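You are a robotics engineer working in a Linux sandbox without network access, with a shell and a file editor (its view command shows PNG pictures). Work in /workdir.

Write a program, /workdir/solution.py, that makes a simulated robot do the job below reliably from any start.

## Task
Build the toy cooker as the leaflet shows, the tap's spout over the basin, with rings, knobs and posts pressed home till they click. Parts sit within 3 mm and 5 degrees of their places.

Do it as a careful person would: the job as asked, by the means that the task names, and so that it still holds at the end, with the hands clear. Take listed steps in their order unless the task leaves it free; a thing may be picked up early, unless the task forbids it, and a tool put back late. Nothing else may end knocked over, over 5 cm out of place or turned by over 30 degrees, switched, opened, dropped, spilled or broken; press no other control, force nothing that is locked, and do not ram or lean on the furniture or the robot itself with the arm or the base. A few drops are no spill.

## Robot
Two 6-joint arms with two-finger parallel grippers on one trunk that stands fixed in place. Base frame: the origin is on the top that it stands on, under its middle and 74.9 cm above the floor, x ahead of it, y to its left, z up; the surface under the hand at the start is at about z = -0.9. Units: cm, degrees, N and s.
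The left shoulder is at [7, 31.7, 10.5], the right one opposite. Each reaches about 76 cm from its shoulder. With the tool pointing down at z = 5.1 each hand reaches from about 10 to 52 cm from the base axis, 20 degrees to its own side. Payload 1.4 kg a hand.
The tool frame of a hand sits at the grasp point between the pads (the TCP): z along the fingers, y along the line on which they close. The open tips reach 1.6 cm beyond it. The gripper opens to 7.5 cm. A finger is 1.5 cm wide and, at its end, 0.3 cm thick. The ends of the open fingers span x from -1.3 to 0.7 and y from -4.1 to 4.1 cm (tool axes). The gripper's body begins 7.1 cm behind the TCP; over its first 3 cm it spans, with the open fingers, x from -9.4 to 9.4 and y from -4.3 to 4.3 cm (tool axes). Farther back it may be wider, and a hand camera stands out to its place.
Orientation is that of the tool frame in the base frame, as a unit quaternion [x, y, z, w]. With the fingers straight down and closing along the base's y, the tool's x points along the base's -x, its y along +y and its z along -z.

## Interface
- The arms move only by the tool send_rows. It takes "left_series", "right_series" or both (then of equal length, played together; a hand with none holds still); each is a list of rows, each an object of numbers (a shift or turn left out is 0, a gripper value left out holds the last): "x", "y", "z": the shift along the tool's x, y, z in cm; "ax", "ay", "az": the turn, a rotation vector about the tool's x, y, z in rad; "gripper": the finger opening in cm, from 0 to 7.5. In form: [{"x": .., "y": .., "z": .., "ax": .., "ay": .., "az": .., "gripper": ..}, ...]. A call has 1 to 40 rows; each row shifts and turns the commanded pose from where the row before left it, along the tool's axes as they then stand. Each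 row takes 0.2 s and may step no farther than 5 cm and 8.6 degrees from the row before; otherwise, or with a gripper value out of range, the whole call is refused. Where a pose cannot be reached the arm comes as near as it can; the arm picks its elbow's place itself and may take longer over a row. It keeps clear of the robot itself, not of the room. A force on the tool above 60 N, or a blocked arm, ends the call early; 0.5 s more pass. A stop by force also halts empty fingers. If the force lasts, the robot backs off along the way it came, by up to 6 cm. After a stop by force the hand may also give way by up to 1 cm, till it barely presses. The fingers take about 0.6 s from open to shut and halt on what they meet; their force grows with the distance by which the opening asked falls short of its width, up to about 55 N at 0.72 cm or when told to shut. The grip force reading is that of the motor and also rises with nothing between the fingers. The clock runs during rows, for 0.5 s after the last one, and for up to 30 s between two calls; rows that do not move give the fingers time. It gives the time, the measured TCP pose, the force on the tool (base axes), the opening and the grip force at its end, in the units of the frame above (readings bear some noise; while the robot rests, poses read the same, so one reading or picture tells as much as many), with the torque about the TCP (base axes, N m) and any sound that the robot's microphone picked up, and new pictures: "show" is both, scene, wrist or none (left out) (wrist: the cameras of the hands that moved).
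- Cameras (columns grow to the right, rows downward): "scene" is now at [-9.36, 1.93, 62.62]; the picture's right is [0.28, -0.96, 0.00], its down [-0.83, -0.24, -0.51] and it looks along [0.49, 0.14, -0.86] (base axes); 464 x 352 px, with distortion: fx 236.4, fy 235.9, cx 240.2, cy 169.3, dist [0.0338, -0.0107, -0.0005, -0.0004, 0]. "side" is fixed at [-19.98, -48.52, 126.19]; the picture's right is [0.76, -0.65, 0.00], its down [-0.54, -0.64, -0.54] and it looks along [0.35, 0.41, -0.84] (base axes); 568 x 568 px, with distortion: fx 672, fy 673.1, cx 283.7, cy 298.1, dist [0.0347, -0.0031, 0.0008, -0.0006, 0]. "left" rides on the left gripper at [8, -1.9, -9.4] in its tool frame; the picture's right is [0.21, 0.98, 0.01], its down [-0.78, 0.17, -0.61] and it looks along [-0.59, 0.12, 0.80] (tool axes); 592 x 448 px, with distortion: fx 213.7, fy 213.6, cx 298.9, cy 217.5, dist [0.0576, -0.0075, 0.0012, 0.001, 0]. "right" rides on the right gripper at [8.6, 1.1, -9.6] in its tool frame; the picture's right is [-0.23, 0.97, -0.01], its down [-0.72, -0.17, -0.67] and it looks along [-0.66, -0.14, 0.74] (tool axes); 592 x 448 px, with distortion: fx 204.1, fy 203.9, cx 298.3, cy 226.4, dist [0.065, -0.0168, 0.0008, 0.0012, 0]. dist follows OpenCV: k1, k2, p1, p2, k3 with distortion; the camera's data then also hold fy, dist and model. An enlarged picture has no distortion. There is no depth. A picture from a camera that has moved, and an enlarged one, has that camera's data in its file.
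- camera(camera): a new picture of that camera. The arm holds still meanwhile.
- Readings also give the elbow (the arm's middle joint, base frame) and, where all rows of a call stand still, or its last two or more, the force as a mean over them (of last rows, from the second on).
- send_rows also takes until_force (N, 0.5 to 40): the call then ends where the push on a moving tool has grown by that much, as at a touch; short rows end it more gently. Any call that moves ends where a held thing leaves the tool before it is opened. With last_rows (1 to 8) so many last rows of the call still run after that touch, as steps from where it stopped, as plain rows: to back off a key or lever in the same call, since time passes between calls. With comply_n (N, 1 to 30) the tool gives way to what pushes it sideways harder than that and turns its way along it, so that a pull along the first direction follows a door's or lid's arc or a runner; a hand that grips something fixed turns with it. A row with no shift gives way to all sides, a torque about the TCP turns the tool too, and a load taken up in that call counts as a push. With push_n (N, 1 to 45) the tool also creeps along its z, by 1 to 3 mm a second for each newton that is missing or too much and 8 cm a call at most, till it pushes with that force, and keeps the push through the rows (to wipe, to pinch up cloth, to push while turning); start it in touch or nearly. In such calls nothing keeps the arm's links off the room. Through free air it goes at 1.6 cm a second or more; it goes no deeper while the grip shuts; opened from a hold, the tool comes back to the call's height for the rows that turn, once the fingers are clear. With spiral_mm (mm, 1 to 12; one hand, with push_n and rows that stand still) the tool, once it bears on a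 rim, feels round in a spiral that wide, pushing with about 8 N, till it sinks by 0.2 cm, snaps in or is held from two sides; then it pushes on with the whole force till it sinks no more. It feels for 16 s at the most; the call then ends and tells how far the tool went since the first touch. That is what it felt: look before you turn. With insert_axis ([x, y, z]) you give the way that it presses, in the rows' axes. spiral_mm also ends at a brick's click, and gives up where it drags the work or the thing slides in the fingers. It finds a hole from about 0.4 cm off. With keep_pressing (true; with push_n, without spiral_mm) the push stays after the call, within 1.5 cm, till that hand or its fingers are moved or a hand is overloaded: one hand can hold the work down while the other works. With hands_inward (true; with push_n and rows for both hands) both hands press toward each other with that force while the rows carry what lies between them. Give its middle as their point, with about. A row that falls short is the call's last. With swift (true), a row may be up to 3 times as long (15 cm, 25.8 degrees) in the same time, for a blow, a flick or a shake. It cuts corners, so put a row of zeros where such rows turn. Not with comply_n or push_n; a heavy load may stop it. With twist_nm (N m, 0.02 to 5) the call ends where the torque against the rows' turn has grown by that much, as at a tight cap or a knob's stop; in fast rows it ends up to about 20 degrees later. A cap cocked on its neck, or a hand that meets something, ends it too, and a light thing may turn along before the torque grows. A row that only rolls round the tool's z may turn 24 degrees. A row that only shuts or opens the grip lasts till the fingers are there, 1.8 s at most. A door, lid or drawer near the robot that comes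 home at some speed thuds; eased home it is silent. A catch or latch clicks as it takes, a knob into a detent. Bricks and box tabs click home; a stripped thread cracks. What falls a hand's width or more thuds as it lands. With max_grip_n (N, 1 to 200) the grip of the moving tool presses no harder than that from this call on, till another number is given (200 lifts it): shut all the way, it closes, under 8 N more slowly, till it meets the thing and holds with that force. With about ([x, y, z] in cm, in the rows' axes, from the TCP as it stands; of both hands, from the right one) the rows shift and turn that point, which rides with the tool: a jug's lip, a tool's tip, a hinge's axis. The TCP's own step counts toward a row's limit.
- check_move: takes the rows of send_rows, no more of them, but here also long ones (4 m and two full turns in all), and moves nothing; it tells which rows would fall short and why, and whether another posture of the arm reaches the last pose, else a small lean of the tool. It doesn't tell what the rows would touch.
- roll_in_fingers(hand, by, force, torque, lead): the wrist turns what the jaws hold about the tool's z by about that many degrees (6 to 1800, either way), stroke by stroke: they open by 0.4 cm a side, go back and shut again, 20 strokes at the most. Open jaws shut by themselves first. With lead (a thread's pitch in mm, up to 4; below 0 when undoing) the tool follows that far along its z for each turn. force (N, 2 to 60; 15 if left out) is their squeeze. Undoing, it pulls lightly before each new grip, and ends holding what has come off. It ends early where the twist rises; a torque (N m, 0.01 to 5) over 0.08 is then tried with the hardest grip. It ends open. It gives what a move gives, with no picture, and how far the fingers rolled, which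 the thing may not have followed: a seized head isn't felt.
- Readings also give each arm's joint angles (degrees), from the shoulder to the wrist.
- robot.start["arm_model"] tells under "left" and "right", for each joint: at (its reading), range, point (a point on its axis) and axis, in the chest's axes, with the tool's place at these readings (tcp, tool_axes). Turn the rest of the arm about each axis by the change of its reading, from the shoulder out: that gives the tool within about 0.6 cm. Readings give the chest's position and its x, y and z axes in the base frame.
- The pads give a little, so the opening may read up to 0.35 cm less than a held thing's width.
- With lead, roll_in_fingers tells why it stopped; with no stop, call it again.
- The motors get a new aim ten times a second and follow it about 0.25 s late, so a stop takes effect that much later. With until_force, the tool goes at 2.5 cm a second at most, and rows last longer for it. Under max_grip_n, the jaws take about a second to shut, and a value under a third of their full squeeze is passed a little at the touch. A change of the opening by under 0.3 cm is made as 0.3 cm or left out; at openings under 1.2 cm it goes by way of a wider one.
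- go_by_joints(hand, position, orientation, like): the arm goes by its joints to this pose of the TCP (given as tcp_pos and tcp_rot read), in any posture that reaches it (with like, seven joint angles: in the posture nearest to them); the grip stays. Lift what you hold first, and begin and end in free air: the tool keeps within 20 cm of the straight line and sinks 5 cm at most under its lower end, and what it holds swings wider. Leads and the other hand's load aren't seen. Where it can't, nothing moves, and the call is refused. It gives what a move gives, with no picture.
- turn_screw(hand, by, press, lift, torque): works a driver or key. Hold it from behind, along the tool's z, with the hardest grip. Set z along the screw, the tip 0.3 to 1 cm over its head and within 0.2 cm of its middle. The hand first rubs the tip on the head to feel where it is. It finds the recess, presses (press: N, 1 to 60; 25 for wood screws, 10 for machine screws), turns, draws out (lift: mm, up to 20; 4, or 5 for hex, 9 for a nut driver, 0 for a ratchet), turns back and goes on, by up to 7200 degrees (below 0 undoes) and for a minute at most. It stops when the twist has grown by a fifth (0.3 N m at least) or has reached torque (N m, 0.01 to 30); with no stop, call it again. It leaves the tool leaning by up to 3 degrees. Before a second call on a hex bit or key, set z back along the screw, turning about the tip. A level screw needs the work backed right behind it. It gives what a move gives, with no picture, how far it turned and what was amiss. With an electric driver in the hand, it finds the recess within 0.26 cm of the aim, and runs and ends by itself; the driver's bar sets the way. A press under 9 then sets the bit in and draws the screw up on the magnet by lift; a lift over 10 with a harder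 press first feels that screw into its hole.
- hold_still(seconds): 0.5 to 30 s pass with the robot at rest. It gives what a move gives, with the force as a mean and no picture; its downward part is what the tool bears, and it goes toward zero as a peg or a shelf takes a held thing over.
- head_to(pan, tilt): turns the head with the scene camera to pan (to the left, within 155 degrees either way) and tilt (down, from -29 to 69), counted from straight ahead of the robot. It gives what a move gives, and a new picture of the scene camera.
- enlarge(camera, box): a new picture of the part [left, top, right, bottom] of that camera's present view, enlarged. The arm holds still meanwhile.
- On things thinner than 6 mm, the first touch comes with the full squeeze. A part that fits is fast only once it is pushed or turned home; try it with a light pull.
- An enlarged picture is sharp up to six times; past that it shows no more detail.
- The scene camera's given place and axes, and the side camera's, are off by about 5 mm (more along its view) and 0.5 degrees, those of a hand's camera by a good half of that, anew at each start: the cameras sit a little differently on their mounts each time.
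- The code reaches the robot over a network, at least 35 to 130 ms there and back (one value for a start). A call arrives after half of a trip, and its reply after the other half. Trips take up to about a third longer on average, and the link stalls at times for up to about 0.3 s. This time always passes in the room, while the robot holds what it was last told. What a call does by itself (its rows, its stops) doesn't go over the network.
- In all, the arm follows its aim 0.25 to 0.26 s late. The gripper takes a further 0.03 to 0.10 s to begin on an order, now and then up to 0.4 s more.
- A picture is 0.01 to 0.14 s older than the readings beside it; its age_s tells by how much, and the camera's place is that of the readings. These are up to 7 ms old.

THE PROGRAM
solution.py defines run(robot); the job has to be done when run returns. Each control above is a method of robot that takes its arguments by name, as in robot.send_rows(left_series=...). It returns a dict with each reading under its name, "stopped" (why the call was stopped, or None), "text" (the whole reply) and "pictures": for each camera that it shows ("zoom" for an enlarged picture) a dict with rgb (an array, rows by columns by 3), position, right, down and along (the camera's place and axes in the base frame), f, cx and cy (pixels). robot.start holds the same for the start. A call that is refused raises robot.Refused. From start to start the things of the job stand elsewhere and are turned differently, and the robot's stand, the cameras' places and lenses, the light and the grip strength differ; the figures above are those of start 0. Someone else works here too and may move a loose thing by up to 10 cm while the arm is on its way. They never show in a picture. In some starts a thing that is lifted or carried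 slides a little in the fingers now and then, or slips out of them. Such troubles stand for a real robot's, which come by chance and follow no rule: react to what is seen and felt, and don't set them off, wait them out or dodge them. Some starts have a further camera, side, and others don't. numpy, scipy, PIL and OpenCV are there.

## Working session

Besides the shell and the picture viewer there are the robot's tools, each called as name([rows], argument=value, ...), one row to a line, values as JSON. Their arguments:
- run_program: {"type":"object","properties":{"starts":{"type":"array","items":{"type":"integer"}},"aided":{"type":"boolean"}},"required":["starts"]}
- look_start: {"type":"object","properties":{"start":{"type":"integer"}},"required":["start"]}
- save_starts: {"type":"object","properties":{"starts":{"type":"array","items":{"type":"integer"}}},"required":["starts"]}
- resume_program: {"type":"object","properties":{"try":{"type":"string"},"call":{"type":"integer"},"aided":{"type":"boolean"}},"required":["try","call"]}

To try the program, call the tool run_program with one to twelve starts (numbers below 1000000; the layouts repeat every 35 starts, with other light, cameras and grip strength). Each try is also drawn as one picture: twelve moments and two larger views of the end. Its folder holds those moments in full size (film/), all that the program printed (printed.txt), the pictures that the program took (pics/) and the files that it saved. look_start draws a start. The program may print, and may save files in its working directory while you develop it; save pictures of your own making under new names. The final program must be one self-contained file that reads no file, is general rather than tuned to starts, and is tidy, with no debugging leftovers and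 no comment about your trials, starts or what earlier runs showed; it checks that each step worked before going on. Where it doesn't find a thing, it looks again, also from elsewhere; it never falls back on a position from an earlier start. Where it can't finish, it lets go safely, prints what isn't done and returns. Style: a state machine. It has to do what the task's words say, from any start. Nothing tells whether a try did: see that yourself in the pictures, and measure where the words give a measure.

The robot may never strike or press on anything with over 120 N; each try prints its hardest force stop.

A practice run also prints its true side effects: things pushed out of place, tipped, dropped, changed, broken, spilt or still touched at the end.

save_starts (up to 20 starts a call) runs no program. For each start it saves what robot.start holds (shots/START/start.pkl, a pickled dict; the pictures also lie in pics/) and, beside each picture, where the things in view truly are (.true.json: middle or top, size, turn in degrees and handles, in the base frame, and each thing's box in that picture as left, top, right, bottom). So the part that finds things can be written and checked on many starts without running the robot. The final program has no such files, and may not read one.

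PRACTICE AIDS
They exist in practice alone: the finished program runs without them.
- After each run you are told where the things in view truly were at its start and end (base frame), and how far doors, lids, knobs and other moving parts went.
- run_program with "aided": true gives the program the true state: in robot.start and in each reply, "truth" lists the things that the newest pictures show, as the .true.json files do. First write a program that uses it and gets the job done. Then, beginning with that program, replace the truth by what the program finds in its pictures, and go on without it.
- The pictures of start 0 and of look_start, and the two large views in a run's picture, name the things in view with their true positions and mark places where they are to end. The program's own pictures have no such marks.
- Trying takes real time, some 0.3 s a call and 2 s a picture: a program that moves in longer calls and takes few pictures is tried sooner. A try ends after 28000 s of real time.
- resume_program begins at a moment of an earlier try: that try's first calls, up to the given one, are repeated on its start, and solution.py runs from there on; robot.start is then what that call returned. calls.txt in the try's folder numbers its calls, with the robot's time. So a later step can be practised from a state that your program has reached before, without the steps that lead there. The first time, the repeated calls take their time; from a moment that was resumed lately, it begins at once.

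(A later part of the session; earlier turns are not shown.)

```bash
cd /workdir && cat src/g_hands.py
```

```text
# ---------------------------------------------------------------- handling the parts

def misfit(thing, pose):
    """How far a part is off a pose: sideways, upward, and by what angle."""
    miss = untwist(inverse(pose) @ thing.kind.nearest_twin(thing.pose, pose))
    return length(miss[:2]), miss[2], length(miss[3:])


def askew(pictures, thing):
    """The plays of pictures of a thing that other cameras than the working hand's have taken."""
    return [Play([picture], thing.pose, 0.25, 0.3) for picture in pictures]


class Handling:
    """The skills of the hands, each of which measures before it acts and checks what it did."""

    def __init__(self, room, head, planner):
        self.room, self.head, self.planner = room, head, planner

    def plays(self, anchor, arm, reach):
        """How the block or the rest may be off with all in it, as an arm sees it."""
        group = self.room.group(anchor)
        return [Play(group, arm.tool, 0.1, 0.15), sliding(group, reach, 3.5 * reach, 0)]

    # -- taking a part

    def locate(self, arm, thing):
        """Measures, from close by, a thing that is to be taken; the rest and the posts in it are measured as one."""
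        room = self.room
        anchor = thing if thing.place == "table" else room.named("rest")[0] if thing.place == "rest" else room.block
        fixed = [anchor] + [post for post in room.named("post") if post.place == thing.place == "rest"]
        loose = [thing] * (thing.place == "socket")
        pictures = [arm.zoom(thing.corners, 2.0)] + ([] if thing is anchor else [arm.look()])
        overview = [self.head.zoom(anchor.corners, 3)] if anchor.kind.large else []
        for doubt in (1, 3):
            if thing is anchor:
                plays = [sliding(room.group(thing), 0.45 * doubt, 20 * doubt / thing.kind.radius, 0.15)]
            else:
                plays = self.plays(anchor, arm, 0.35 * doubt) + [leaning(t, doubt ** 2 / 10, doubt ** 2) for t in loose]
            fit = Fit(pictures + overview, fixed + loose, plays + askew(overview, anchor), room.things)
            fit.search(fixed, 6 + doubt).search(loose or fixed, 4 + doubt, 400 * doubt).polish()
            quality = fit.merit(thing) if thing is anchor else max(fit.quality(t) for t in loose or fixed
                                                                   if t in (thing, anchor))
            note("locate", thing.kind.name, "q %.2f c %.2f" % (quality, fit.colour(thing)), change(fit, thing), ["%.2f" % fit.quality(t) for t in fit.things]); overlay(fit, "%03d_locate" % pictures[0].call); self.fit = fit  #D
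            if quality > 0.54 - 0.04 * doubt and (thing is not anchor or fit.colour(thing) > 0.05):
                return
            fit.undo()
        room.lose(loose if loose and fit.quality(anchor) > 0.5 else room.group(anchor))
        raise Trouble(f"the {thing.kind.name} is not where it was")

    def grasp(self, arm, thing, grasp):
        """Brings the open fingers round a thing, measuring it twice on the way, and shuts them."""
        hold, expected = thing.kind.grasps[grasp], thing.pose
        arm.set_jaws(jaw_room(thing.kind, grasp, True))
        arm.hover(thing.pose @ hold @ shift(z=-3.5))
        self.locate(arm, thing)
        cost = self.planner.posture_costs(arm, thing.pose @ hold[None], arm.opening, [thing])
        if np.dot(gap(expected, thing.pose), (1, 4)) > 1 and np.isinf(cost):
            raise Trouble(f"the {thing.kind.name} has moved")
        arm.descend(thing.pose @ hold @ shift(z=-3.5))
        arm.slide(thing.pose @ hold @ shift(z=-2))
        arm.settle(0.15, 1)
        self.locate(arm, thing)
        arm.slide(thing.pose @ hold)
        arm.settle(0.1, 3)
        note("at grasp", untwist(inverse(thing.pose @ hold) @ arm.tool) / np.repeat((1, DEG), 3))  #D
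        if gap(arm.tool, arm.target)[0] > 0.6:
            raise Trouble(f"the fingers do not get down to the {thing.kind.name}")
        arm.set_jaws(0, thing.kind.squeeze)
        note("width", arm.opening, "%.2f" % thing.kind.widths[grasp], untwist(inverse(thing.pose @ hold) @ arm.tool) / np.repeat((1, DEG), 3))  #D

    def take(self, thing, move):
        arm, kind, thing.pose = move.arm, thing.kind, move.source
        self.grasp(arm, thing, move.grasp)
        if arm.opening < 0.15:
            self.room.lose([thing])
        if arm.opening < 0.15 or abs(arm.opening - kind.widths[move.grasp]) > 0.45:
            raise Trouble(f"the fingers did not get hold of the {kind.name}")
        miss = untwist(inverse(arm.tool) @ thing.pose @ kind.grasps[move.grasp]) * (1, 0, 1, 0, 1, 0)
        grasp, tool = kind.settles[move.grasp], arm.target
        thing.origin = Spot(thing.pose, thing.place, self.room.lift_for(thing))
        arm.pick_up(thing, grasp, twist(miss) @ inverse(kind.grasps[grasp]))
        arm.slide(shift(z=thing.origin.lift) @ tool, 0.6)
        arm.rise(2)
        if thing.origin.place == "rest" and not self.rest_stays(arm):
            arm.slide(tool, 0.4)
            self.let_go(arm, *thing.origin[:2])
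            raise Trouble(f"the {kind.name} sticks in the rest")

    def rest_stays(self, arm):
        """Whether the rest still stands on the table, as far as the cameras can tell."""
        rest = self.room.named("rest")[0]
        pictures = [arm.look(), self.head.zoom(rest.corners, 3)]
        plays = self.plays(rest, arm, 0.4) + askew(pictures[1:], rest)
        fit = Fit(pictures, [rest], plays, self.room.things).search([rest], 7).polish()
        note("rest stays %.2f" % fit.quality(rest), len(fit.matches[rest]), change(fit, rest)); overlay(fit, "%03d_stays" % pictures[0].call)  #D
        if fit.quality(rest) < 0.45:
            fit.undo()
        return fit.quality(rest) > 0.36 or not fit.shows(rest)

    def open_up(self, arm):
        arm.set_jaws(arm.opening + 1.2)
        arm.slide(arm.target @ shift(z=-4))

    def let_go(self, arm, pose, place):
        arm.load.pose, arm.load.place, arm.load = pose, place, None
        self.open_up(arm)

    def withdraw(self, arm):
        """Frees an arm from whatever it was at, and finds out whether it still holds its part."""
        thing = arm.load
        if thing:
            arm.set_jaws(0, thing.kind.squeeze)
            if arm.has_lost_load:
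                thing.place = arm.load = None
                self.room.lose([thing])
        arm.relax()
        if not thing:
            self.open_up(arm)
        arm.rise(4)
        arm.resync()

    def nudge(self, thing, arm, first, last):
        """Pushes a part over the table with the fingertips."""
        arm.set_jaws(NUDGE_OPENING)
        arm.hover(shift(z=3) @ first)
        arm.descend(shift(z=1) @ first)
        arm.settle(0.15, 2)
        arm.slide(first)
        self.room.lose([thing])
        arm.slide(last, 0.6)
        arm.slide(blend(last, first, 0.1))

    def slide_block(self, arm, grasp, pose):
        """Pinches the block by a wall of the basin's hole and slides it to a pose, checking where it has got to."""
        block = self.room.block
        self.grasp(arm, block, grasp)
        for _ in range(3):
            if arm.opening < 2.5:
                raise Trouble("the fingers have no hold of the block")
            pose[2, 3], before = block.pose[2, 3], arm.tool
            steps = int(np.dot(gap(block.pose, pose), (1, 15)) / 1.5)
            if steps > 0:
                way = blend(block.pose, pose, np.minimum(np.arange(1, steps + 4) / steps, 1))
                arm.haul(shift(z=0.4) @ way @ inverse(block.pose) @ arm.target, 6)
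                arm.relax()
                moved = arm.tool @ inverse(before) @ block.pose
                block.pose = shift(*moved[:2, 3], pose[2, 3]) @ turn(Z, heading(moved))
                self.locate(arm, block)
                note("drag", untwist(inverse(pose) @ block.pose)[[0, 1, 5]] / (1, 1, DEG), untwist(inverse(block.pose @ block.kind.grasps[grasp]) @ arm.tool) / np.repeat((1, DEG), 3), arm.opening, arm.force)  #D
        self.open_up(arm)
        self.locate(arm, block)

    # -- putting it down

    def guides(self, kind):
        """The parts on the block that take a part of this kind."""
        return [post for post in self.room.named("post") if post.place == "home" and kind.name in ("board", "plank")]

    def seat_for(self, kind, on_block):
        """Where a part has to go, which for the board and the plank follows the tops of the posts."""
        block, posts = self.room.block, self.guides(kind)
        if len(posts) < 2:
            return block.pose @ on_block
        left, right = sorted(((inverse(block.pose) @ post.pose @ shift(z=POST["shoulder"] * kind.scale))[:3, 3]
                              for post in posts), key=lambda top: top[0])
        middle = shift(*(left + right)[:2] / 2) @ turn(Z, np.arctan2(*(right - left)[1::-1]))
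        return block.pose @ middle @ shift(*-on_block[:2, 3]) @ on_block

    def bring_camera(self, arm, points):
        """Takes a hand's camera to where it sees these points from the side, past the other arm."""
        other = self.room.other(arm)
        postures, eyes, seen = self.planner.lookouts(arm, points, 50, 20000)
        centres, radii = other.balls(other.q[None], other.opening)
        merits = [(row & ~behind_balls(points - eye, centres[0] - eye, radii + 1)).mean()
                  - (length(eye - points[0]) + eye[2]) / 150 for eye, row in zip(eyes, seen)]
        if max(merits, default=0) > 0.1:
            arm.travel(postures[np.argmax(merits)], 5)

    def fit_on_block(self, arm, thing, pictures, doubt):
        block, guides = self.room.block, self.guides(thing.kind)
        plays = self.plays(block, arm, 0.15 + 0.1 * doubt) + askew(pictures[2:], block)
        plays += [leaning(post, 0.05, 0.4) for post in guides]
        if thing.place == "hand":
            plays.append(Play([thing], arm.tool, (0.15 * doubt, 0.06, 0.15 * doubt), (0.8, 2.5 * doubt, 0.8)))
            plays += [Play([thing], thing.pose, 0, (0, 0, 0.5 * doubt ** 2))] * (thing.kind.name == "tap")
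        else:
            plays.append(Play([thing], thing.pose @ shift(z=thing.kind.entry / 2), np.multiply((0.1, 0.1, 0.3), doubt),
                              1.5 * doubt))
        fit = Fit(pictures, [block, thing] + guides, plays, self.room.things)
        fit.search([block], 6).search([thing], 5 + doubt).polish(0.15)
        note("measure q %.2f %.2f n %d %d" % (fit.quality(block), fit.quality(thing), len(fit.matches[block]), len(fit.matches[thing])), "blk", change(fit, block), "part", change(fit, thing)); overlay(fit, "%03d_measure%d" % (pictures[0].call, doubt))  #D
        return fit

    def measure(self, arm, thing, on_block):
        """Measures the block, and a part in the hand or on the block, in the same pictures."""
        block, kind, other = self.room.block, thing.kind, self.room.other(arm)
        near = np.vstack([thing.corners, carry(block.pose @ on_block, kind.corners)])
        pictures = [arm.look(), arm.zoom(near[near[:, 2] < near[:, 2].min() + 13], 1.5), self.head.zoom(near, 3)]
        if not other.stowed:
            pictures.append(other.zoom(near, 3))
        fit = self.fit_on_block(arm, thing, pictures, 1)
        if min(fit.quality(block), fit.quality(thing)) < 0.6:           # one of them may have slid
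            values = fit.undo()
            wide = self.fit_on_block(arm, thing, pictures, 4)
            if wide.quality(block) + wide.quality(thing) > fit.quality(block) + fit.quality(thing) + 0.07:
                fit, values = wide, wide.values
            fit.adopt(values)
        if fit.quality(block) < 0.45:
            fit.undo()
            self.room.lose(self.room.group(block))
            raise Trouble("the block is not where it was")
        if fit.quality(thing) < 0.38 and fit.shows(thing) and not thing.clicked:
            fit.undo()
            raise Trouble(f"the {kind.name} is not seen where it should be")
        if thing.place == "hand":
            arm.grip = inverse(arm.tool) @ thing.pose
        return misfit(thing, self.seat_for(kind, on_block))

    def put_down(self, arm, pose, place="table"):
        thing = arm.load
        arm.hover(shift(z=3) @ pose @ inverse(arm.grip))
        arm.descend(shift(z=2) @ pose @ inverse(arm.grip))
        for _ in range(8):
            if arm.held_up < 0.45:
                arm.step_down(np.clip(thing.pose[2, 3] - pose[2, 3], 0.35, 0.8))
        self.let_go(arm, pose, place)

    def enter(self, arm, seat):
        """Lowers the part onto its seat, the more slowly the more it strays; tells whether it went in."""
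        thing, mouth = arm.load, shift(z=arm.load.kind.entry) @ seat
        feet = thing.kind.corners[:8] * (not thing.kind.round, 0, 0)
        arm.slide(shift(z=0.95) @ mouth @ inverse(arm.grip), 0.4)
        for _ in range(26):
            height = thing.pose[2, 3] - mouth[2, 3]
            astray = length((carry(thing.pose, feet) - carry(mouth, feet))[:, :2]).max() > 0.08
            note("  enter", untwist(inverse(mouth) @ thing.pose) / np.repeat((1, DEG), 3), "%.2f" % arm.held_up, arm.force)  #D
            if height < -0.45 or arm.held_up > 1.3:
                break
            arm.step_down(0.3 if height < 0.1 else 0.07 if astray else 0.18)
        return height < -0.45

    def push_home(self, arm, on_block, clicks):
        """Lowers the part, and presses it if it has to click; tells whether it is far enough in to be let go."""
        thing, kind, seat = arm.load, arm.load.kind, self.room.block.pose @ on_block
        for _ in range(30):
            height = thing.pose[2, 3] - seat[2, 3] - kind.drop
            note("  lower", untwist(inverse(seat) @ thing.pose) / np.repeat((1, DEG), 3), "%.2f" % arm.held_up, arm.force)  #D
            if height < 0 or arm.held_up > 1.4 or arm.clicks > clicks:
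                break
            arm.step_down(np.clip(height, 0.3, 0.8))
        if kind.clicks and arm.clicks == clicks:
            arm.bear_down(thing.pose[:3, 3], CLICK_FORCE)
        arm.relax()
        thing.clicked = arm.clicks > clicks
        return thing.clicked or all(np.less(self.measure(arm, thing, on_block), (0.35, kind.drop + 0.6, 6 * DEG)))

    def insert(self, arm, on_block):
        """Puts the part in at a pose on the block; where it does not go in, it is tried a little to each side."""
        thing, kind, above = arm.load, arm.load.kind, shift(z=arm.load.kind.entry + 1.1)
        arm.hover(above @ self.seat_for(kind, on_block) @ inverse(arm.grip), 4)
        self.measure(arm, thing, on_block)
        for attempt, aside in enumerate([(0, 0)] * 2 + list(0.16 * halo(np.array([0, 0, 1.0]), 5)[:, :2])):
            arm.descend(above @ self.seat_for(kind, on_block) @ inverse(arm.grip))
            if attempt == (0 if kind.name == "tap" else 1):
                self.bring_camera(self.room.other(arm), thing.corners[:8])
            self.measure(arm, thing, on_block)
            seat, clicks = self.seat_for(kind, on_block), arm.clicks
            if self.enter(arm, shift(*aside) @ seat) and self.push_home(arm, on_block, clicks):
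                self.let_go(arm, self.seat_for(kind, on_block), "socket")
                return
            arm.relax()
            arm.slide(shift(z=(above @ seat - thing.pose)[2, 3]) @ arm.target)
            arm.rise(1)
        raise Trouble(f"the {kind.name} does not go in")

    def press(self, thing, arm, tool):
        """Presses a part down with the shut fingers, which touch it at that pose."""
        clicks = arm.clicks
        arm.rise(3)
        arm.hover(shift(z=1.5) @ tool, 4)
        arm.set_jaws(0)
        arm.descend(shift(z=1.5) @ tool)
        for _ in range(16):
            if arm.held_up < 1.0:
                arm.step_down(0.4)
        arm.bear_down((arm.tool @ shift(z=FINGER_TIP))[:3, 3], CLICK_FORCE if thing.kind.clicks else 12)
        thing.clicked |= arm.clicks > clicks
        arm.relax()
        arm.rise(4)
```

```bash
cd /workdir && cat src/e_plan.py
```

```text
# ---------------------------------------------------------------- room and planning

class Thing:
    """One object of the toy; place is "table", "rest", "socket", "hand", "home", or None if it is not known."""

    def __init__(self, kind, pose, place="table"):
        self.kind, self.pose, self.place = kind, pose, place
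        self.clicked, self.origin = False, None         # origin is the spot from which it was last taken
        self.showing = 0                                # how well the head has seen it at home
        self.shunned = Counter()                        # how often each arm and grasp has failed with it

    @property
    def corners(self):
        return carry(self.pose, self.kind.corners)

    @property
    def middle(self):
        return carry(self.pose, self.kind.middle[None])[0]


def set_down(group, pose):
    """Moves a group of things as one, so that the first has this pose."""
    change = pose @ inverse(group[0].pose)
    for thing in group:
        thing.pose = change @ thing.pose
    return group


def copy_at(group, pose):
    return set_down([Thing(thing.kind, thing.pose, thing.place) for thing in group], pose)


def box_distance(points, boxes):
    out = np.full(points.shape[:-1], np.inf)
    for middle, half in boxes:
        beyond = abs(points - middle) - half
        out = np.minimum(out, length(np.maximum(beyond, 0)) + np.minimum(beyond.max(-1), 0))
    return out


class Room:
    """Everything that an arm must keep clear of."""
    CORNER, CELLS = np.array([-40.0, -100.0, 0.0]), (135, 200, 40)      # the 1 cm grid of the fixed things
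    FAR = 12.0

    def __init__(self):
        self.table, self.arms, self.edges = -0.4, [], np.zeros((0, 3))
        self.things, self.missing = [], []              # the things whose places are known, and groups of the others
        self.set_clutter(np.zeros(self.CELLS[:2]))

    def other(self, arm):
        return self.arms[arm is self.arms[0]]

    def named(self, name):
        return [thing for thing in self.things if thing.kind.name == name]

    def at(self, *places):
        return [thing for thing in self.things if thing.place in places]

    @property
    def block(self):
        if not self.named("block"):
            raise Trouble("the block is not to be seen")
        return self.named("block")[0]

    def group(self, thing):
        """A thing on the table with the parts that stand in it."""
        return [thing] + self.at(*{"block": ("home", "socket"), "rest": ("rest",)}.get(thing.kind.name, ()))

    def lose(self, group):
        self.things = [thing for thing in self.things if thing not in group]
        self.missing.append(group)

    @staticmethod
    def lift_for(thing):
        """How far a part has to go straight up to come free."""
        return {"table": 2.0, "rest": 2.2, "socket": thing.kind.entry + 1}[thing.place]

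    def set_clutter(self, heights):
        """Takes the height of whatever else stands on each cell of the table."""
        self.heights = heights  #D
        free = np.arange(self.CELLS[2]) + 1 > heights[:, :, None]
        self.clutter = np.full(self.CELLS, self.FAR, np.float32)
        if not free.all():
            self.clutter[:] = np.minimum(ndimage.distance_transform_edt(free) - 0.5, self.FAR)

    def inset(self, points):
        """How far points lie inside the table's edges."""
        return np.min(-(points[..., :2] @ self.edges[:, :2].T + self.edges[:, 2]), -1, initial=99)

    def concealed(self, points, eyes):
        """Which points the robot's feet or one of the large things hide from the eyes."""
        out = hidden(points, eyes, [prism(np.array(middle), np.array(half)) for middle, half in ROBOT_BOXES[:6]])
        for thing in self.at("table", "rest", "home"):
            if thing.kind.large:
                view = inverse(thing.pose)
                out |= hidden(carry(view, points), carry(view, eyes), thing.kind.solids[:1])
        return out

    def distance(self, points, skip=()):
        out = np.minimum(points[..., 2] - self.table, self.FAR)
        cells = np.moveaxis(points - self.CORNER - (0, 0, self.table), -1, 0)
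        out = np.minimum(out, ndimage.map_coordinates(self.clutter, cells, order=1, mode="nearest"))
        for edge in self.edges[self.edges[:, 0] > 0.4]:                 # a wall may rise from any edge ahead
            out = np.minimum(out, -(points[..., :2] @ edge[:2] + edge[2]))
        for thing in self.things:
            if thing.place != "hand" and thing not in skip:
                near = length(points - thing.middle) < thing.kind.radius + self.FAR
                out[near] = np.minimum(out[near], box_distance(carry(inverse(thing.pose), points[near]),
                                                               thing.kind.boxes))
        return out

    def clearances(self, arm, q, opening, skip=(), loaded=False):
        """The room that an arm has in the postures q[n, 6] from things, the trunk, itself and the other arm."""
        centres, radii = arm.balls(q, opening, loaded)
        things = self.distance(centres, skip) - radii
        things[:, :4] += 0.45                                           # the fingertips work close to things
        trunk = np.full(things.shape, self.FAR)
        trunk[:, :-9] = box_distance(centres[:, :-9], ROBOT_BOXES[:4])
        close = length(centres[..., :2] - (-8, 0)) < 24
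        trunk[close] = np.minimum(trunk[close], box_distance(centres[close], ROBOT_BOXES[4:]))
        trunk = (trunk - radii).min(1)
        close = trunk < 6
        read = carry(tool_at(arm.given_base, q[close] - arm.offsets),
                     arm.open_hand(np.broadcast_to(opening, close.shape)[close]))
        guarded = np.minimum(box_distance(read, GUARDED_BOXES) - GUARD_ROOM, box_distance(read, ROBOT_BOXES[4:6]) - 0.7)
        trunk[close] = np.minimum(trunk[close], (guarded - arm.hand[:, 3]).min(1))
        own = length(centres[:, 8:-9:2, None] - centres[:, None, -4:]) - radii[8:-9:2, None] - radii[-4:] + 1
        wrist = centres[:, -11, :2] - arm.base[:2, 3]                   # must stay ahead of the first joint's axis
        ahead = wrist[:, 0] * np.cos(q[:, 0]) + wrist[:, 1] * np.sin(q[:, 0])
        other, apart = self.other(arm), np.full(things.shape, 2 * self.FAR)
        there, sizes = other.balls(other.q[None], other.opening, True)
        close = ((centres > there.min(1) - self.FAR) & (centres < there.max(1) + self.FAR)).all(2)
        apart[close] = (cdist(centres[close], there[0]) - sizes).min(1)
        return np.array([things.min(1), trunk, own.min((1, 2)), 4 * (ahead - 6), (apart - radii).min(1) - 3])

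    def clearance(self, arm, q, opening, skip=(), loaded=False):
        return self.clearances(arm, q, opening, skip, loaded).min(0)

    def path(self, arm, goal, margin=2.5):
        """Free lines of postures that lead from the arm's own to the goal, with the hand as low as may be."""
        ends = np.array([arm.aim, goal])
        room = self.clearances(arm, ends, arm.opening, loaded=True)[:, None] - 0.15
        tips = tool_at(arm.base, ends)[:, :3, 3]

        def free(q):
            away = length(tool_at(arm.base, q)[:, None, :3, 3] - tips)
            needed = np.minimum(margin, (room + 0.15 * away).min(2))
            return all((self.clearances(arm, q[i::3], arm.opening, loaded=True) >= needed[:, i::3]).all()
                       for i in range(3))

        def line(a, b):
            return np.linspace(a, b, int(abs(b - a).max() / (2 * DEG)) + 12)

        straight, (low, high) = tool_at(arm.base, line(*ends)), arm.limits(0.5 * DEG)
        shares = np.linspace(0, 1, len(straight))
        for hump in (0, 2, 4, 7, 10, 14, 19):
            heights = tips[0, 2] + shares * (tips[1, 2] - tips[0, 2]) + hump * (1 - (2 * shares - 1) ** 8)
            q = np.clip(joints_for(arm.base, shift(z=(heights - straight[:, 2, 3]).clip(0)) @ straight),
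                        np.minimum(low, ends.min(0)), np.maximum(high, ends.max(0)))
            if (abs(np.diff([ends[0], *q, goal], axis=0)) < 12 * DEG).all() and free(q):
                return [q]
        trees = [[[end]] for end in ends]                               # free ways that lead off from either end
        for attempt in range(800):
            tree, others, margin = trees[attempt % 2], trees[1 - attempt % 2], 0.999 * margin
            way = tree[RANDOM.integers(len(tree)) if attempt > 12 else 0]
            via = way[-1] + min(0.05 * attempt + 0.1, RANDOM.uniform(0, 0.7)) * (STOWED - way[-1]) * (0, 1, 1, 1, 0, 0)
            via += RANDOM.uniform(0, min(attempt / 30, 1.5)) * RANDOM.normal(0, (0.25, 0.2, 0.25, 0.3, 0.2, 0.4))
            way = way + [np.clip(via, low, high)]
            if free(line(*way[-2:])):
                tree.append(way)
                for onward in sorted(others, key=lambda onward: length(onward[-1] - way[-1]))[:2]:
                    if free(line(way[-1], onward[-1])):
                        way = (way + onward[::-1])[::1 - 2 * (attempt % 2)]
                        for i in range(len(way) - 2, 0, -1):
                            if free(line(way[i - 1], way[i + 1])):
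                                del way[i]
                        return [line(a, b) for a, b in zip(way, way[1:])]
        raise Trouble(f"no free way for the {arm.side} arm")


Spot = namedtuple("Spot", "pose place lift")
Move = namedtuple("Move", "arm grasp source target")
Table = namedtuple("Table", "spot costs poses")


def jaw_room(kind, grasp, taking):
    """The opening of the jaws before they take a part, or after they let it go."""
    return np.minimum(kind.widths[grasp] + (2.4 if taking else 1.0), WIDEST)


def seat(kind, block_pose, place):
    return Spot(block_pose @ shift(*np.array(place) * kind.scale), "home", kind.entry + 1.1)


def reach_costs(arm, q):
    """A cost for each posture that grows near the joints' ends and with a stretched arm; inf if it is out."""
    q, (low, high) = np.nan_to_num(q), arm.limits()
    spare = np.minimum(q - low, high - q).min(-1)
    costs = 1.5 * ramp(spare, 12 * DEG, 0) ** 2 + ramp(q[..., 2], 65 * DEG, 35 * DEG) + 0.12 * q[..., 5] ** 2
    return np.where((spare > 2.5 * DEG) & (q[..., 2] > 33 * DEG), costs + 0.3 * q[..., 4] ** 2, np.inf)


def fingertips(swings, tilts):
    """Tool poses that have the fingertips at the origin."""
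    return turn(Z, swings) @ turn(Y, -tilts) @ POINTING_DOWN @ shift(z=-FINGER_TIP)


def cheapest(choices):
    """Of pairs of a cost and a plan the best, or (inf, None)."""
    return min([(np.inf, None), *choices], key=lambda choice: choice[0])


def allot(parts, goals, way):
    """Shares like parts out among their goals; gives the part for the first goal and its way (the cost first)."""
    ways = {(part, i): way(part, goal) for part in parts for i, goal in enumerate(goals[:len(parts)])}
    order = min(itertools.permutations(parts),
                key=lambda order: sum(min(ways[part, i][0], 30 if i else 99) for i, part in enumerate(order)))
    return order[0], ways[order[0], 0]


class Planner:
    """Chooses arms and grasps, and places to put a part down between two grasps."""

    def __init__(self, room):
        self.room = room

    def posture_costs(self, arm, tools, opening, skip=()):
        """A cost for each tool pose that grows near the joints' ends and near obstacles; inf if it is out."""
        q = joints_for(arm.base, tools)
        costs = reach_costs(arm, q)
        ok = np.isfinite(costs)
        if ok.any():
            room = self.room.clearance(arm, q[ok], np.broadcast_to(opening, ok.shape)[ok], skip)
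            costs[ok] += np.where(room > 0.35, 1.2 * ramp(room, 1.8, 0.6) + 3 * ramp(room, 0.65, 0.35), np.inf)
        return costs

    def table(self, thing, spot, taking):
        """For each arm and grasp the cost of working at a spot, and the twin of the spot's pose that gives it."""
        kind, costs, poses = thing.kind, [], []
        twins, grasps = spot.pose @ kind.twins, np.arange(len(kind.grasps))
        tools = twins[:, None] @ kind.grasps
        low = shift(z=kind.drop * (spot.place == "home")) @ tools
        opening = np.broadcast_to(jaw_room(kind, grasps, taking), tools.shape[:2])
        for arm in self.room.arms:
            cost = np.where(arm.fits(kind) & (tools[..., 2, 2] < 0.1), 0.0, np.inf)
            for stage in (shift(z=spot.lift + 0.5) @ tools, low, low @ shift(z=-4), shift(z=spot.lift / 2) @ low):
                left = np.isfinite(cost)
                cost[left] = np.maximum(cost[left], self.posture_costs(arm, stage[left], opening[left], [thing]))
            cost += RANDOM.uniform(0, min(sum(thing.shunned.values()), 3), (len(twins), 1))
            costs.append(cost.min(0))
            poses.append(twins[cost.argmin(0)])
        return Table(spot, np.array(costs), np.array(poses))

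    def best_move(self, thing, source, target):
        costs = source.costs + target.costs[:, thing.kind.settles] + thing.kind.costs
        for (arm, grasp), count in thing.shunned.items():
            costs[self.room.arms.index(arm), grasp] += 1.5 * count
        arm, grasp = np.unravel_index(costs.argmin(), costs.shape)
        return costs[arm, grasp], Move(self.room.arms[arm], grasp, source.poses[arm, grasp],
                                       target.spot._replace(pose=target.poses[arm, grasp]))

    def has_room(self, thing, poses, margin, keep_off=()):
        """Whether a part that lay on the table at each of these poses would have that margin all round."""
        points = carry(poses, thing.kind.balls[:, :3])[:, :, None] + margin * halo(np.array([0, 0, 1.0]), 8)
        points[..., 2] = self.room.table + 1.5
        space = np.minimum(self.room.distance(points, [thing]), box_distance(points, ROBOT_BOXES))
        for other in keep_off:
            space = np.minimum(space, box_distance(carry(inverse(other.pose), points), other.kind.boxes) - 2)
        return (np.minimum(space, self.room.inset(points) - 3) > 1.45).all((1, 2))

    def table_spots(self, thing, count, keep_off=()):
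        """Ways to put a part down on that many free places of the table that lie well within reach."""
        room, kind, stands = self.room, thing.kind, [np.zeros((0, 4, 4))]
        for lie in kind.lies:
            if kind.round or lie[2, :3] @ thing.pose[2, :3] > 0.9 or (kind.name, thing.place) == ("tap", "hand"):
                yaws = [0] if kind.round and abs(lie[2, 2]) > 0.9 else range(0, 180 if kind.large else 360, 30)
                stands.append(turn(Z, np.radians(yaws)) @ lie)
        points, spots = grid(np.arange(11, 56, 3), np.arange(-57, 66, 3), [room.table]), []
        reach = np.array([length(points[:, :2] - base[:2]) for base in ARM_BASES.values()])
        costs = (abs(reach - 32).max(0) / 12 + ramp(reach.min(0), 26, 16) * 4 + length(points - thing.middle) / 25
                 - room.distance(points + (0, 0, 7), [thing]))
        for i in np.argsort(costs):
            if count and np.isfinite(costs[i]):
                poses = shift(*points[i]) @ np.concatenate(stands)
                poses = poses[self.has_room(thing, poses, 2.0, keep_off)]
                if len(poses):
                    costs[length(points - points[i]) < 11], count = np.inf, count - 1
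                    spots += [Spot(pose, "table", 2.0) for pose in poses]
        return spots

    def taking(self, thing):
        if thing.place == "hand":
            costs = np.full((2, len(thing.kind.grasps)), np.inf)
            for arm, row in zip(self.room.arms, costs):
                if arm.load is thing:
                    row[arm.grasp] = 0
            return Table(None, costs, np.tile(thing.pose, costs.shape + (1, 1)))
        return self.table(thing, Spot(thing.pose, thing.place, self.room.lift_for(thing)), True)

    def onward(self, thing, goal):
        """The goal and the halts on the way, each with the cost from there on; the tap may halt turned the wrong way."""
        ways = [(0, self.table(thing, goal, False))]
        halts = [self.table(thing, goal._replace(pose=pose, place="socket"), False)
                 for pose in goal.pose @ turn(Z, np.array([90, 180, 270]) * DEG)
                 if thing.kind.name == "tap" and max(gap(pose, thing.pose)) > 0.7]
        for halt in 2 * halts:
            ways.append((3 + self.best_way(thing, halt, ways)[0], halt))
        return ways

    def best_way(self, thing, source, ways):
        moves = [(more, *self.best_move(thing, source, target)) for more, target in ways]
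        return cheapest((more + cost, move) for more, cost, move in moves)

    def route(self, thing, goal):
        """The cost (inf without a way) and the first move that bring a part to its goal, if need be by the table."""
        start, ways = self.taking(thing), self.onward(thing, goal)
        if self.best_way(thing, start, ways)[0] > 7 and thing.place == "table" and np.isfinite(start.costs).any():
            halts = [self.table(thing, spot, True) for spot in self.table_spots(thing, 6)]
            ways += [(3 + self.best_way(thing, halt, ways)[0], halt) for halt in halts]
        return self.best_way(thing, start, ways)

    def way_aside(self, thing, keep_off):
        """The cost and the move that put a part down clear of other things."""
        ways = [(0, self.table(thing, spot, True)) for spot in self.table_spots(thing, 5, keep_off)]
        return self.best_way(thing, self.taking(thing), ways)

    def nudging(self, thing):
        """The arm, and the poses from and to which its fingers push a part to where it can be taken; or None."""
        room, found, balls = self.room, [], thing.kind.balls
        swings, tilts = grid(np.arange(0, 360, 15), (0, 15, 30, 42, -15, -30)).T * DEG
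        hands = shift(z=0.3 + 0.7 * abs(np.sin(tilts))) @ fingertips(swings, tilts)
        for way in spin(turn(Z, np.arange(0, 360, 20) * DEG), np.array([[1.0, 0, 0]]))[:, 0]:
            poses = shift(*np.outer(way, (2, 4, 6, 8))) @ thing.pose
            there, behind = carry(poses, balls[:, :3]) + (0, 0, 1), ((thing.corners - thing.middle) @ way).min() - 1.5
            if (room.distance(there, [thing]) < balls[:, 3]).any() or room.inset(there).min() < 4:
                continue
            first, last = (shift(*thing.middle[:2] + s * way[:2], room.table) @ hands for s in (behind, behind + 10))
            freed = self.table(thing, Spot(poses[-2], "table", 2.0), True).costs
            for arm in room.arms:
                costs = np.max([self.posture_costs(arm, tools, NUDGE_OPENING, skip) for tools, skip in (
                    (shift(z=4) @ first, []), (first, []), ((first + last) / 2, [thing]), (last, [thing]))], 0)
                costs += 2 * abs(hands[:, :3, 0] @ (way[1], -way[0], 0)) + 40 / (np.isfinite(freed).sum() + 1e-9)
                found.append((costs.min(), (arm, first[costs.argmin()], last[costs.argmin()])))
        return cheapest(push for push in found if push[0] < 99)[1]

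    def pressing(self, thing, arm_at_hand):
        """The arm and the pose in which shut fingers best touch a part's top, a wide one at its high side; or None."""
        x, _, z = thing.kind.corners.max(0)
        slope = thing.pose[2, :2] * (1, thing.kind.round)
        out = 0.87 * x * (x > 2 and (length(slope) * x > 0.12 or thing.kind.name == "basin"))
        asides = (0, 30, -30, 55, -55) if out and thing.kind.round else (0,)
        swings, tilts, asides = grid(np.arange(0, 360, 15), np.arange(0, 51, 10), asides).T * DEG
        tops = thing.pose @ turn(Z, np.arctan2(slope[1], slope[0]) + asides) @ shift(out, 0, z)
        tools = shift(*tops[:, :3, 3].T) @ fingertips(swings, tilts) @ shift(-0.6 * (tilts > 0))
        found = []
        for arm in self.room.arms:
            costs = np.maximum(*[self.posture_costs(arm, shift(z=z) @ tools, 0.0, [thing]) for z in (2, -0.5)])
            costs += 2 * tilts + 2 * abs(asides) + 3 * (arm is not arm_at_hand)
            found.append((costs.min(), (arm, tools[costs.argmin()])))
        return cheapest(found)[1]

    def lookouts(self, arm, points, reach, count):
        """Postures well clear of everything, the places of the hand's camera in them, and which points it sees."""
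        q = RANDOM.uniform(*arm.limits(6 * DEG), (count, 6))
        toward = points[RANDOM.integers(len(points), size=count)] - ARM_BASES[arm.side]
        q[:, 0] = np.arctan2(toward[:, 1], toward[:, 0]) + RANDOM.uniform(-0.9, 0.9, count)
        q[:, 1:3] = RANDOM.uniform((-25 * DEG, 45 * DEG), (65 * DEG, 150 * DEG), (count, 2))
        q[:, 4] *= 0.6
        tools = tool_at(arm.base, q)
        q = q[(tools[:, 2, 2] < -0.35) & (tools[:, 2, 3] > 9) & (abs(q[:, 0]) < 110 * DEG)]
        eyes = tool_at(arm.base, q) @ arm.mount
        there, away = carry(inverse(eyes), points), eyes[:, None, :3, 3] - points
        seen = (arm.lens.holds(arm.lens.project(there), 15) & (there[..., 1] < 0.15 * there[..., 2])
                & (length(away) < reach) & (away[..., 2] > 0.38 * length(away)))
        keep = np.argsort(-seen.sum(1))[:1500]
        keep = keep[self.room.clearance(arm, q[keep], WIDEST) > 6]
        q, eyes, seen = q[keep], eyes[keep, :3, 3], seen[keep]
        rows, columns = seen.nonzero()
        seen[rows, columns] = ~self.room.concealed(points[columns], eyes[rows])
        return q, eyes, seen

    # -- where the block should stand

    def open_step(self, steps):
        """The loose parts and the free seats of the kind that the first of these steps is about."""
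        loose = [thing for thing in self.room.named(steps[0][0]) if thing.place != "home"]
        return loose, [seat(loose[0].kind, self.room.block.pose, place) for name, place in steps
                       if loose and name == steps[0][0]]

    def rough_route(self, thing, goal):
        """Quick guesses at the cost of a route, from where the part is and from a handy place on the table."""
        start, ways = self.taking(thing), self.onward(thing, goal)
        from_above = np.where((thing.pose @ thing.kind.grasps)[:, 2, 2] < -0.6, thing.kind.costs, np.inf)
        handy = 3 + min(more + (target.costs + from_above).min() for more, target in ways)
        relayed = np.inf if thing.place == "rest" else handy + min(start.costs.min(), 6)
        return min(self.best_way(thing, start, ways)[0], relayed), handy

    def building_cost(self, block, pose, steps, aside=()):
        """How hard the remaining steps would be with the block at this pose; 30 counts for one out of reach."""
        before = [(thing, thing.pose, thing.place) for thing in self.room.things]
        total, block.pose = 0, pose
        for i, (name, _) in enumerate(steps):
            loose, goals = self.open_step(steps[i:])
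            if loose:
                thing, costs = allot(loose, goals, self.rough_route)
                total += min(costs[thing in aside] * (2 if name in ("post", "board", "plank") else 1), 30)
                thing.pose, thing.place = goals[0].pose, "home"
        for thing, old_pose, old_place in before:
            thing.pose, thing.place = old_pose, old_place
        return total

    def rough_costs(self, poses, steps):
        """A quick guess of building_cost for many poses, from the reach for the high parts alone."""
        total = np.zeros(len(poses))
        for name, place in steps:
            for thing in [t for t in self.room.things if t.kind.name == name and t.place == "rest"][:1]:
                kind, start, best = thing.kind, self.taking(thing), np.full(len(poses), 15.0)
                goal = seat(kind, np.eye(4), place)
                for arm, costs in zip(self.room.arms, start.costs + kind.costs):
                    easy = np.argsort(costs)[:min(40, np.isfinite(costs).sum())]
                    tools = (shift(z=goal.lift + 0.5) @ goal.pose @ kind.twins)[:, None] @ kind.grasps[easy]
                    cost = costs[easy] + reach_costs(arm, joints_for(arm.base, poses[:, None, None] @ tools))
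                    best = np.minimum(best, cost.min((1, 2), initial=np.inf))
                total += 2 * best
        return total

    def drag(self, block, pose):
        """The cost, arm and grasp to slide the block to a pose, and the loose parts that lie in its way."""
        room, kind = self.room, block.kind
        way = blend(block.pose, pose, np.linspace(0, 1, 7))
        light = [t for t in room.things if t.place == "table" and t.kind.entry]
        rim = carry(way, kind.points[kind.points[:, 2] == 0][:120:2] - (0, 0, 3))
        space = np.minimum(room.distance(rim, light + [block]), box_distance(rim, ROBOT_BOXES)).min(1)
        if (space < np.minimum(2.3, space[0] - 0.2 + 0.5 * np.arange(7))).any() or room.inset(rim).min() < 2:
            return np.inf, None, None, []
        aside = []
        for thing in light:
            space = box_distance(carry(inverse(way) @ thing.pose, thing.kind.balls[:, :3]), kind.boxes[:1]).min(1)
            if (space < np.minimum(3.5, space[0] - 0.2 + 0.5 * np.arange(7))).any():
                aside.append(thing)
        if not all(np.isfinite(self.taking(thing).costs).any() for thing in aside):
            return np.inf, None, None, []
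        tools = np.concatenate([way[::2], shift(z=4) @ way[::6]])[:, None] @ kind.grasps
        costs = np.array([self.posture_costs(arm, tools, WIDEST, [block] + aside).max(0) + kind.costs
                          for arm in room.arms])
        arm, grasp = np.unravel_index(costs.argmin(), costs.shape)
        return costs.min() + 3 * len(aside), room.arms[arm], grasp, aside

    def better_stand(self, block, steps):
        """A pose to which it pays to slide the block, or None if it stands well enough."""
        now = self.building_cost(block, block.pose, steps)
        moves = grid(np.arange(-16, 13, 4), np.arange(-16, 17, 4), np.arange(-75, 76, 15))
        poses = shift(moves[:, 0], moves[:, 1]) @ block.pose @ turn(Z, moves[:, 2] * DEG)
        effort = 6 + 0.25 * length(moves[:, :2]) + 0.05 * abs(moves[:, 2])
        best, tried = (now, None), 0
        if now > 42:
            order = effort + self.rough_costs(poses, steps)
            for i in np.argsort(order):
                if tried < (5 if best[0] < 60 else 16) and np.isfinite(order[i]):
                    cost, _, _, aside = self.drag(block, poses[i])
                    if np.isfinite(cost):
                        tried += 1
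                        order[length((moves - moves[i]) / (4, 4, 15)) < 1.8] = np.inf
                        cost += effort[i] + self.building_cost(block, poses[i], steps, aside)
                        if cost < best[0]:
                            best = cost, poses[i]
        return best[1]
```

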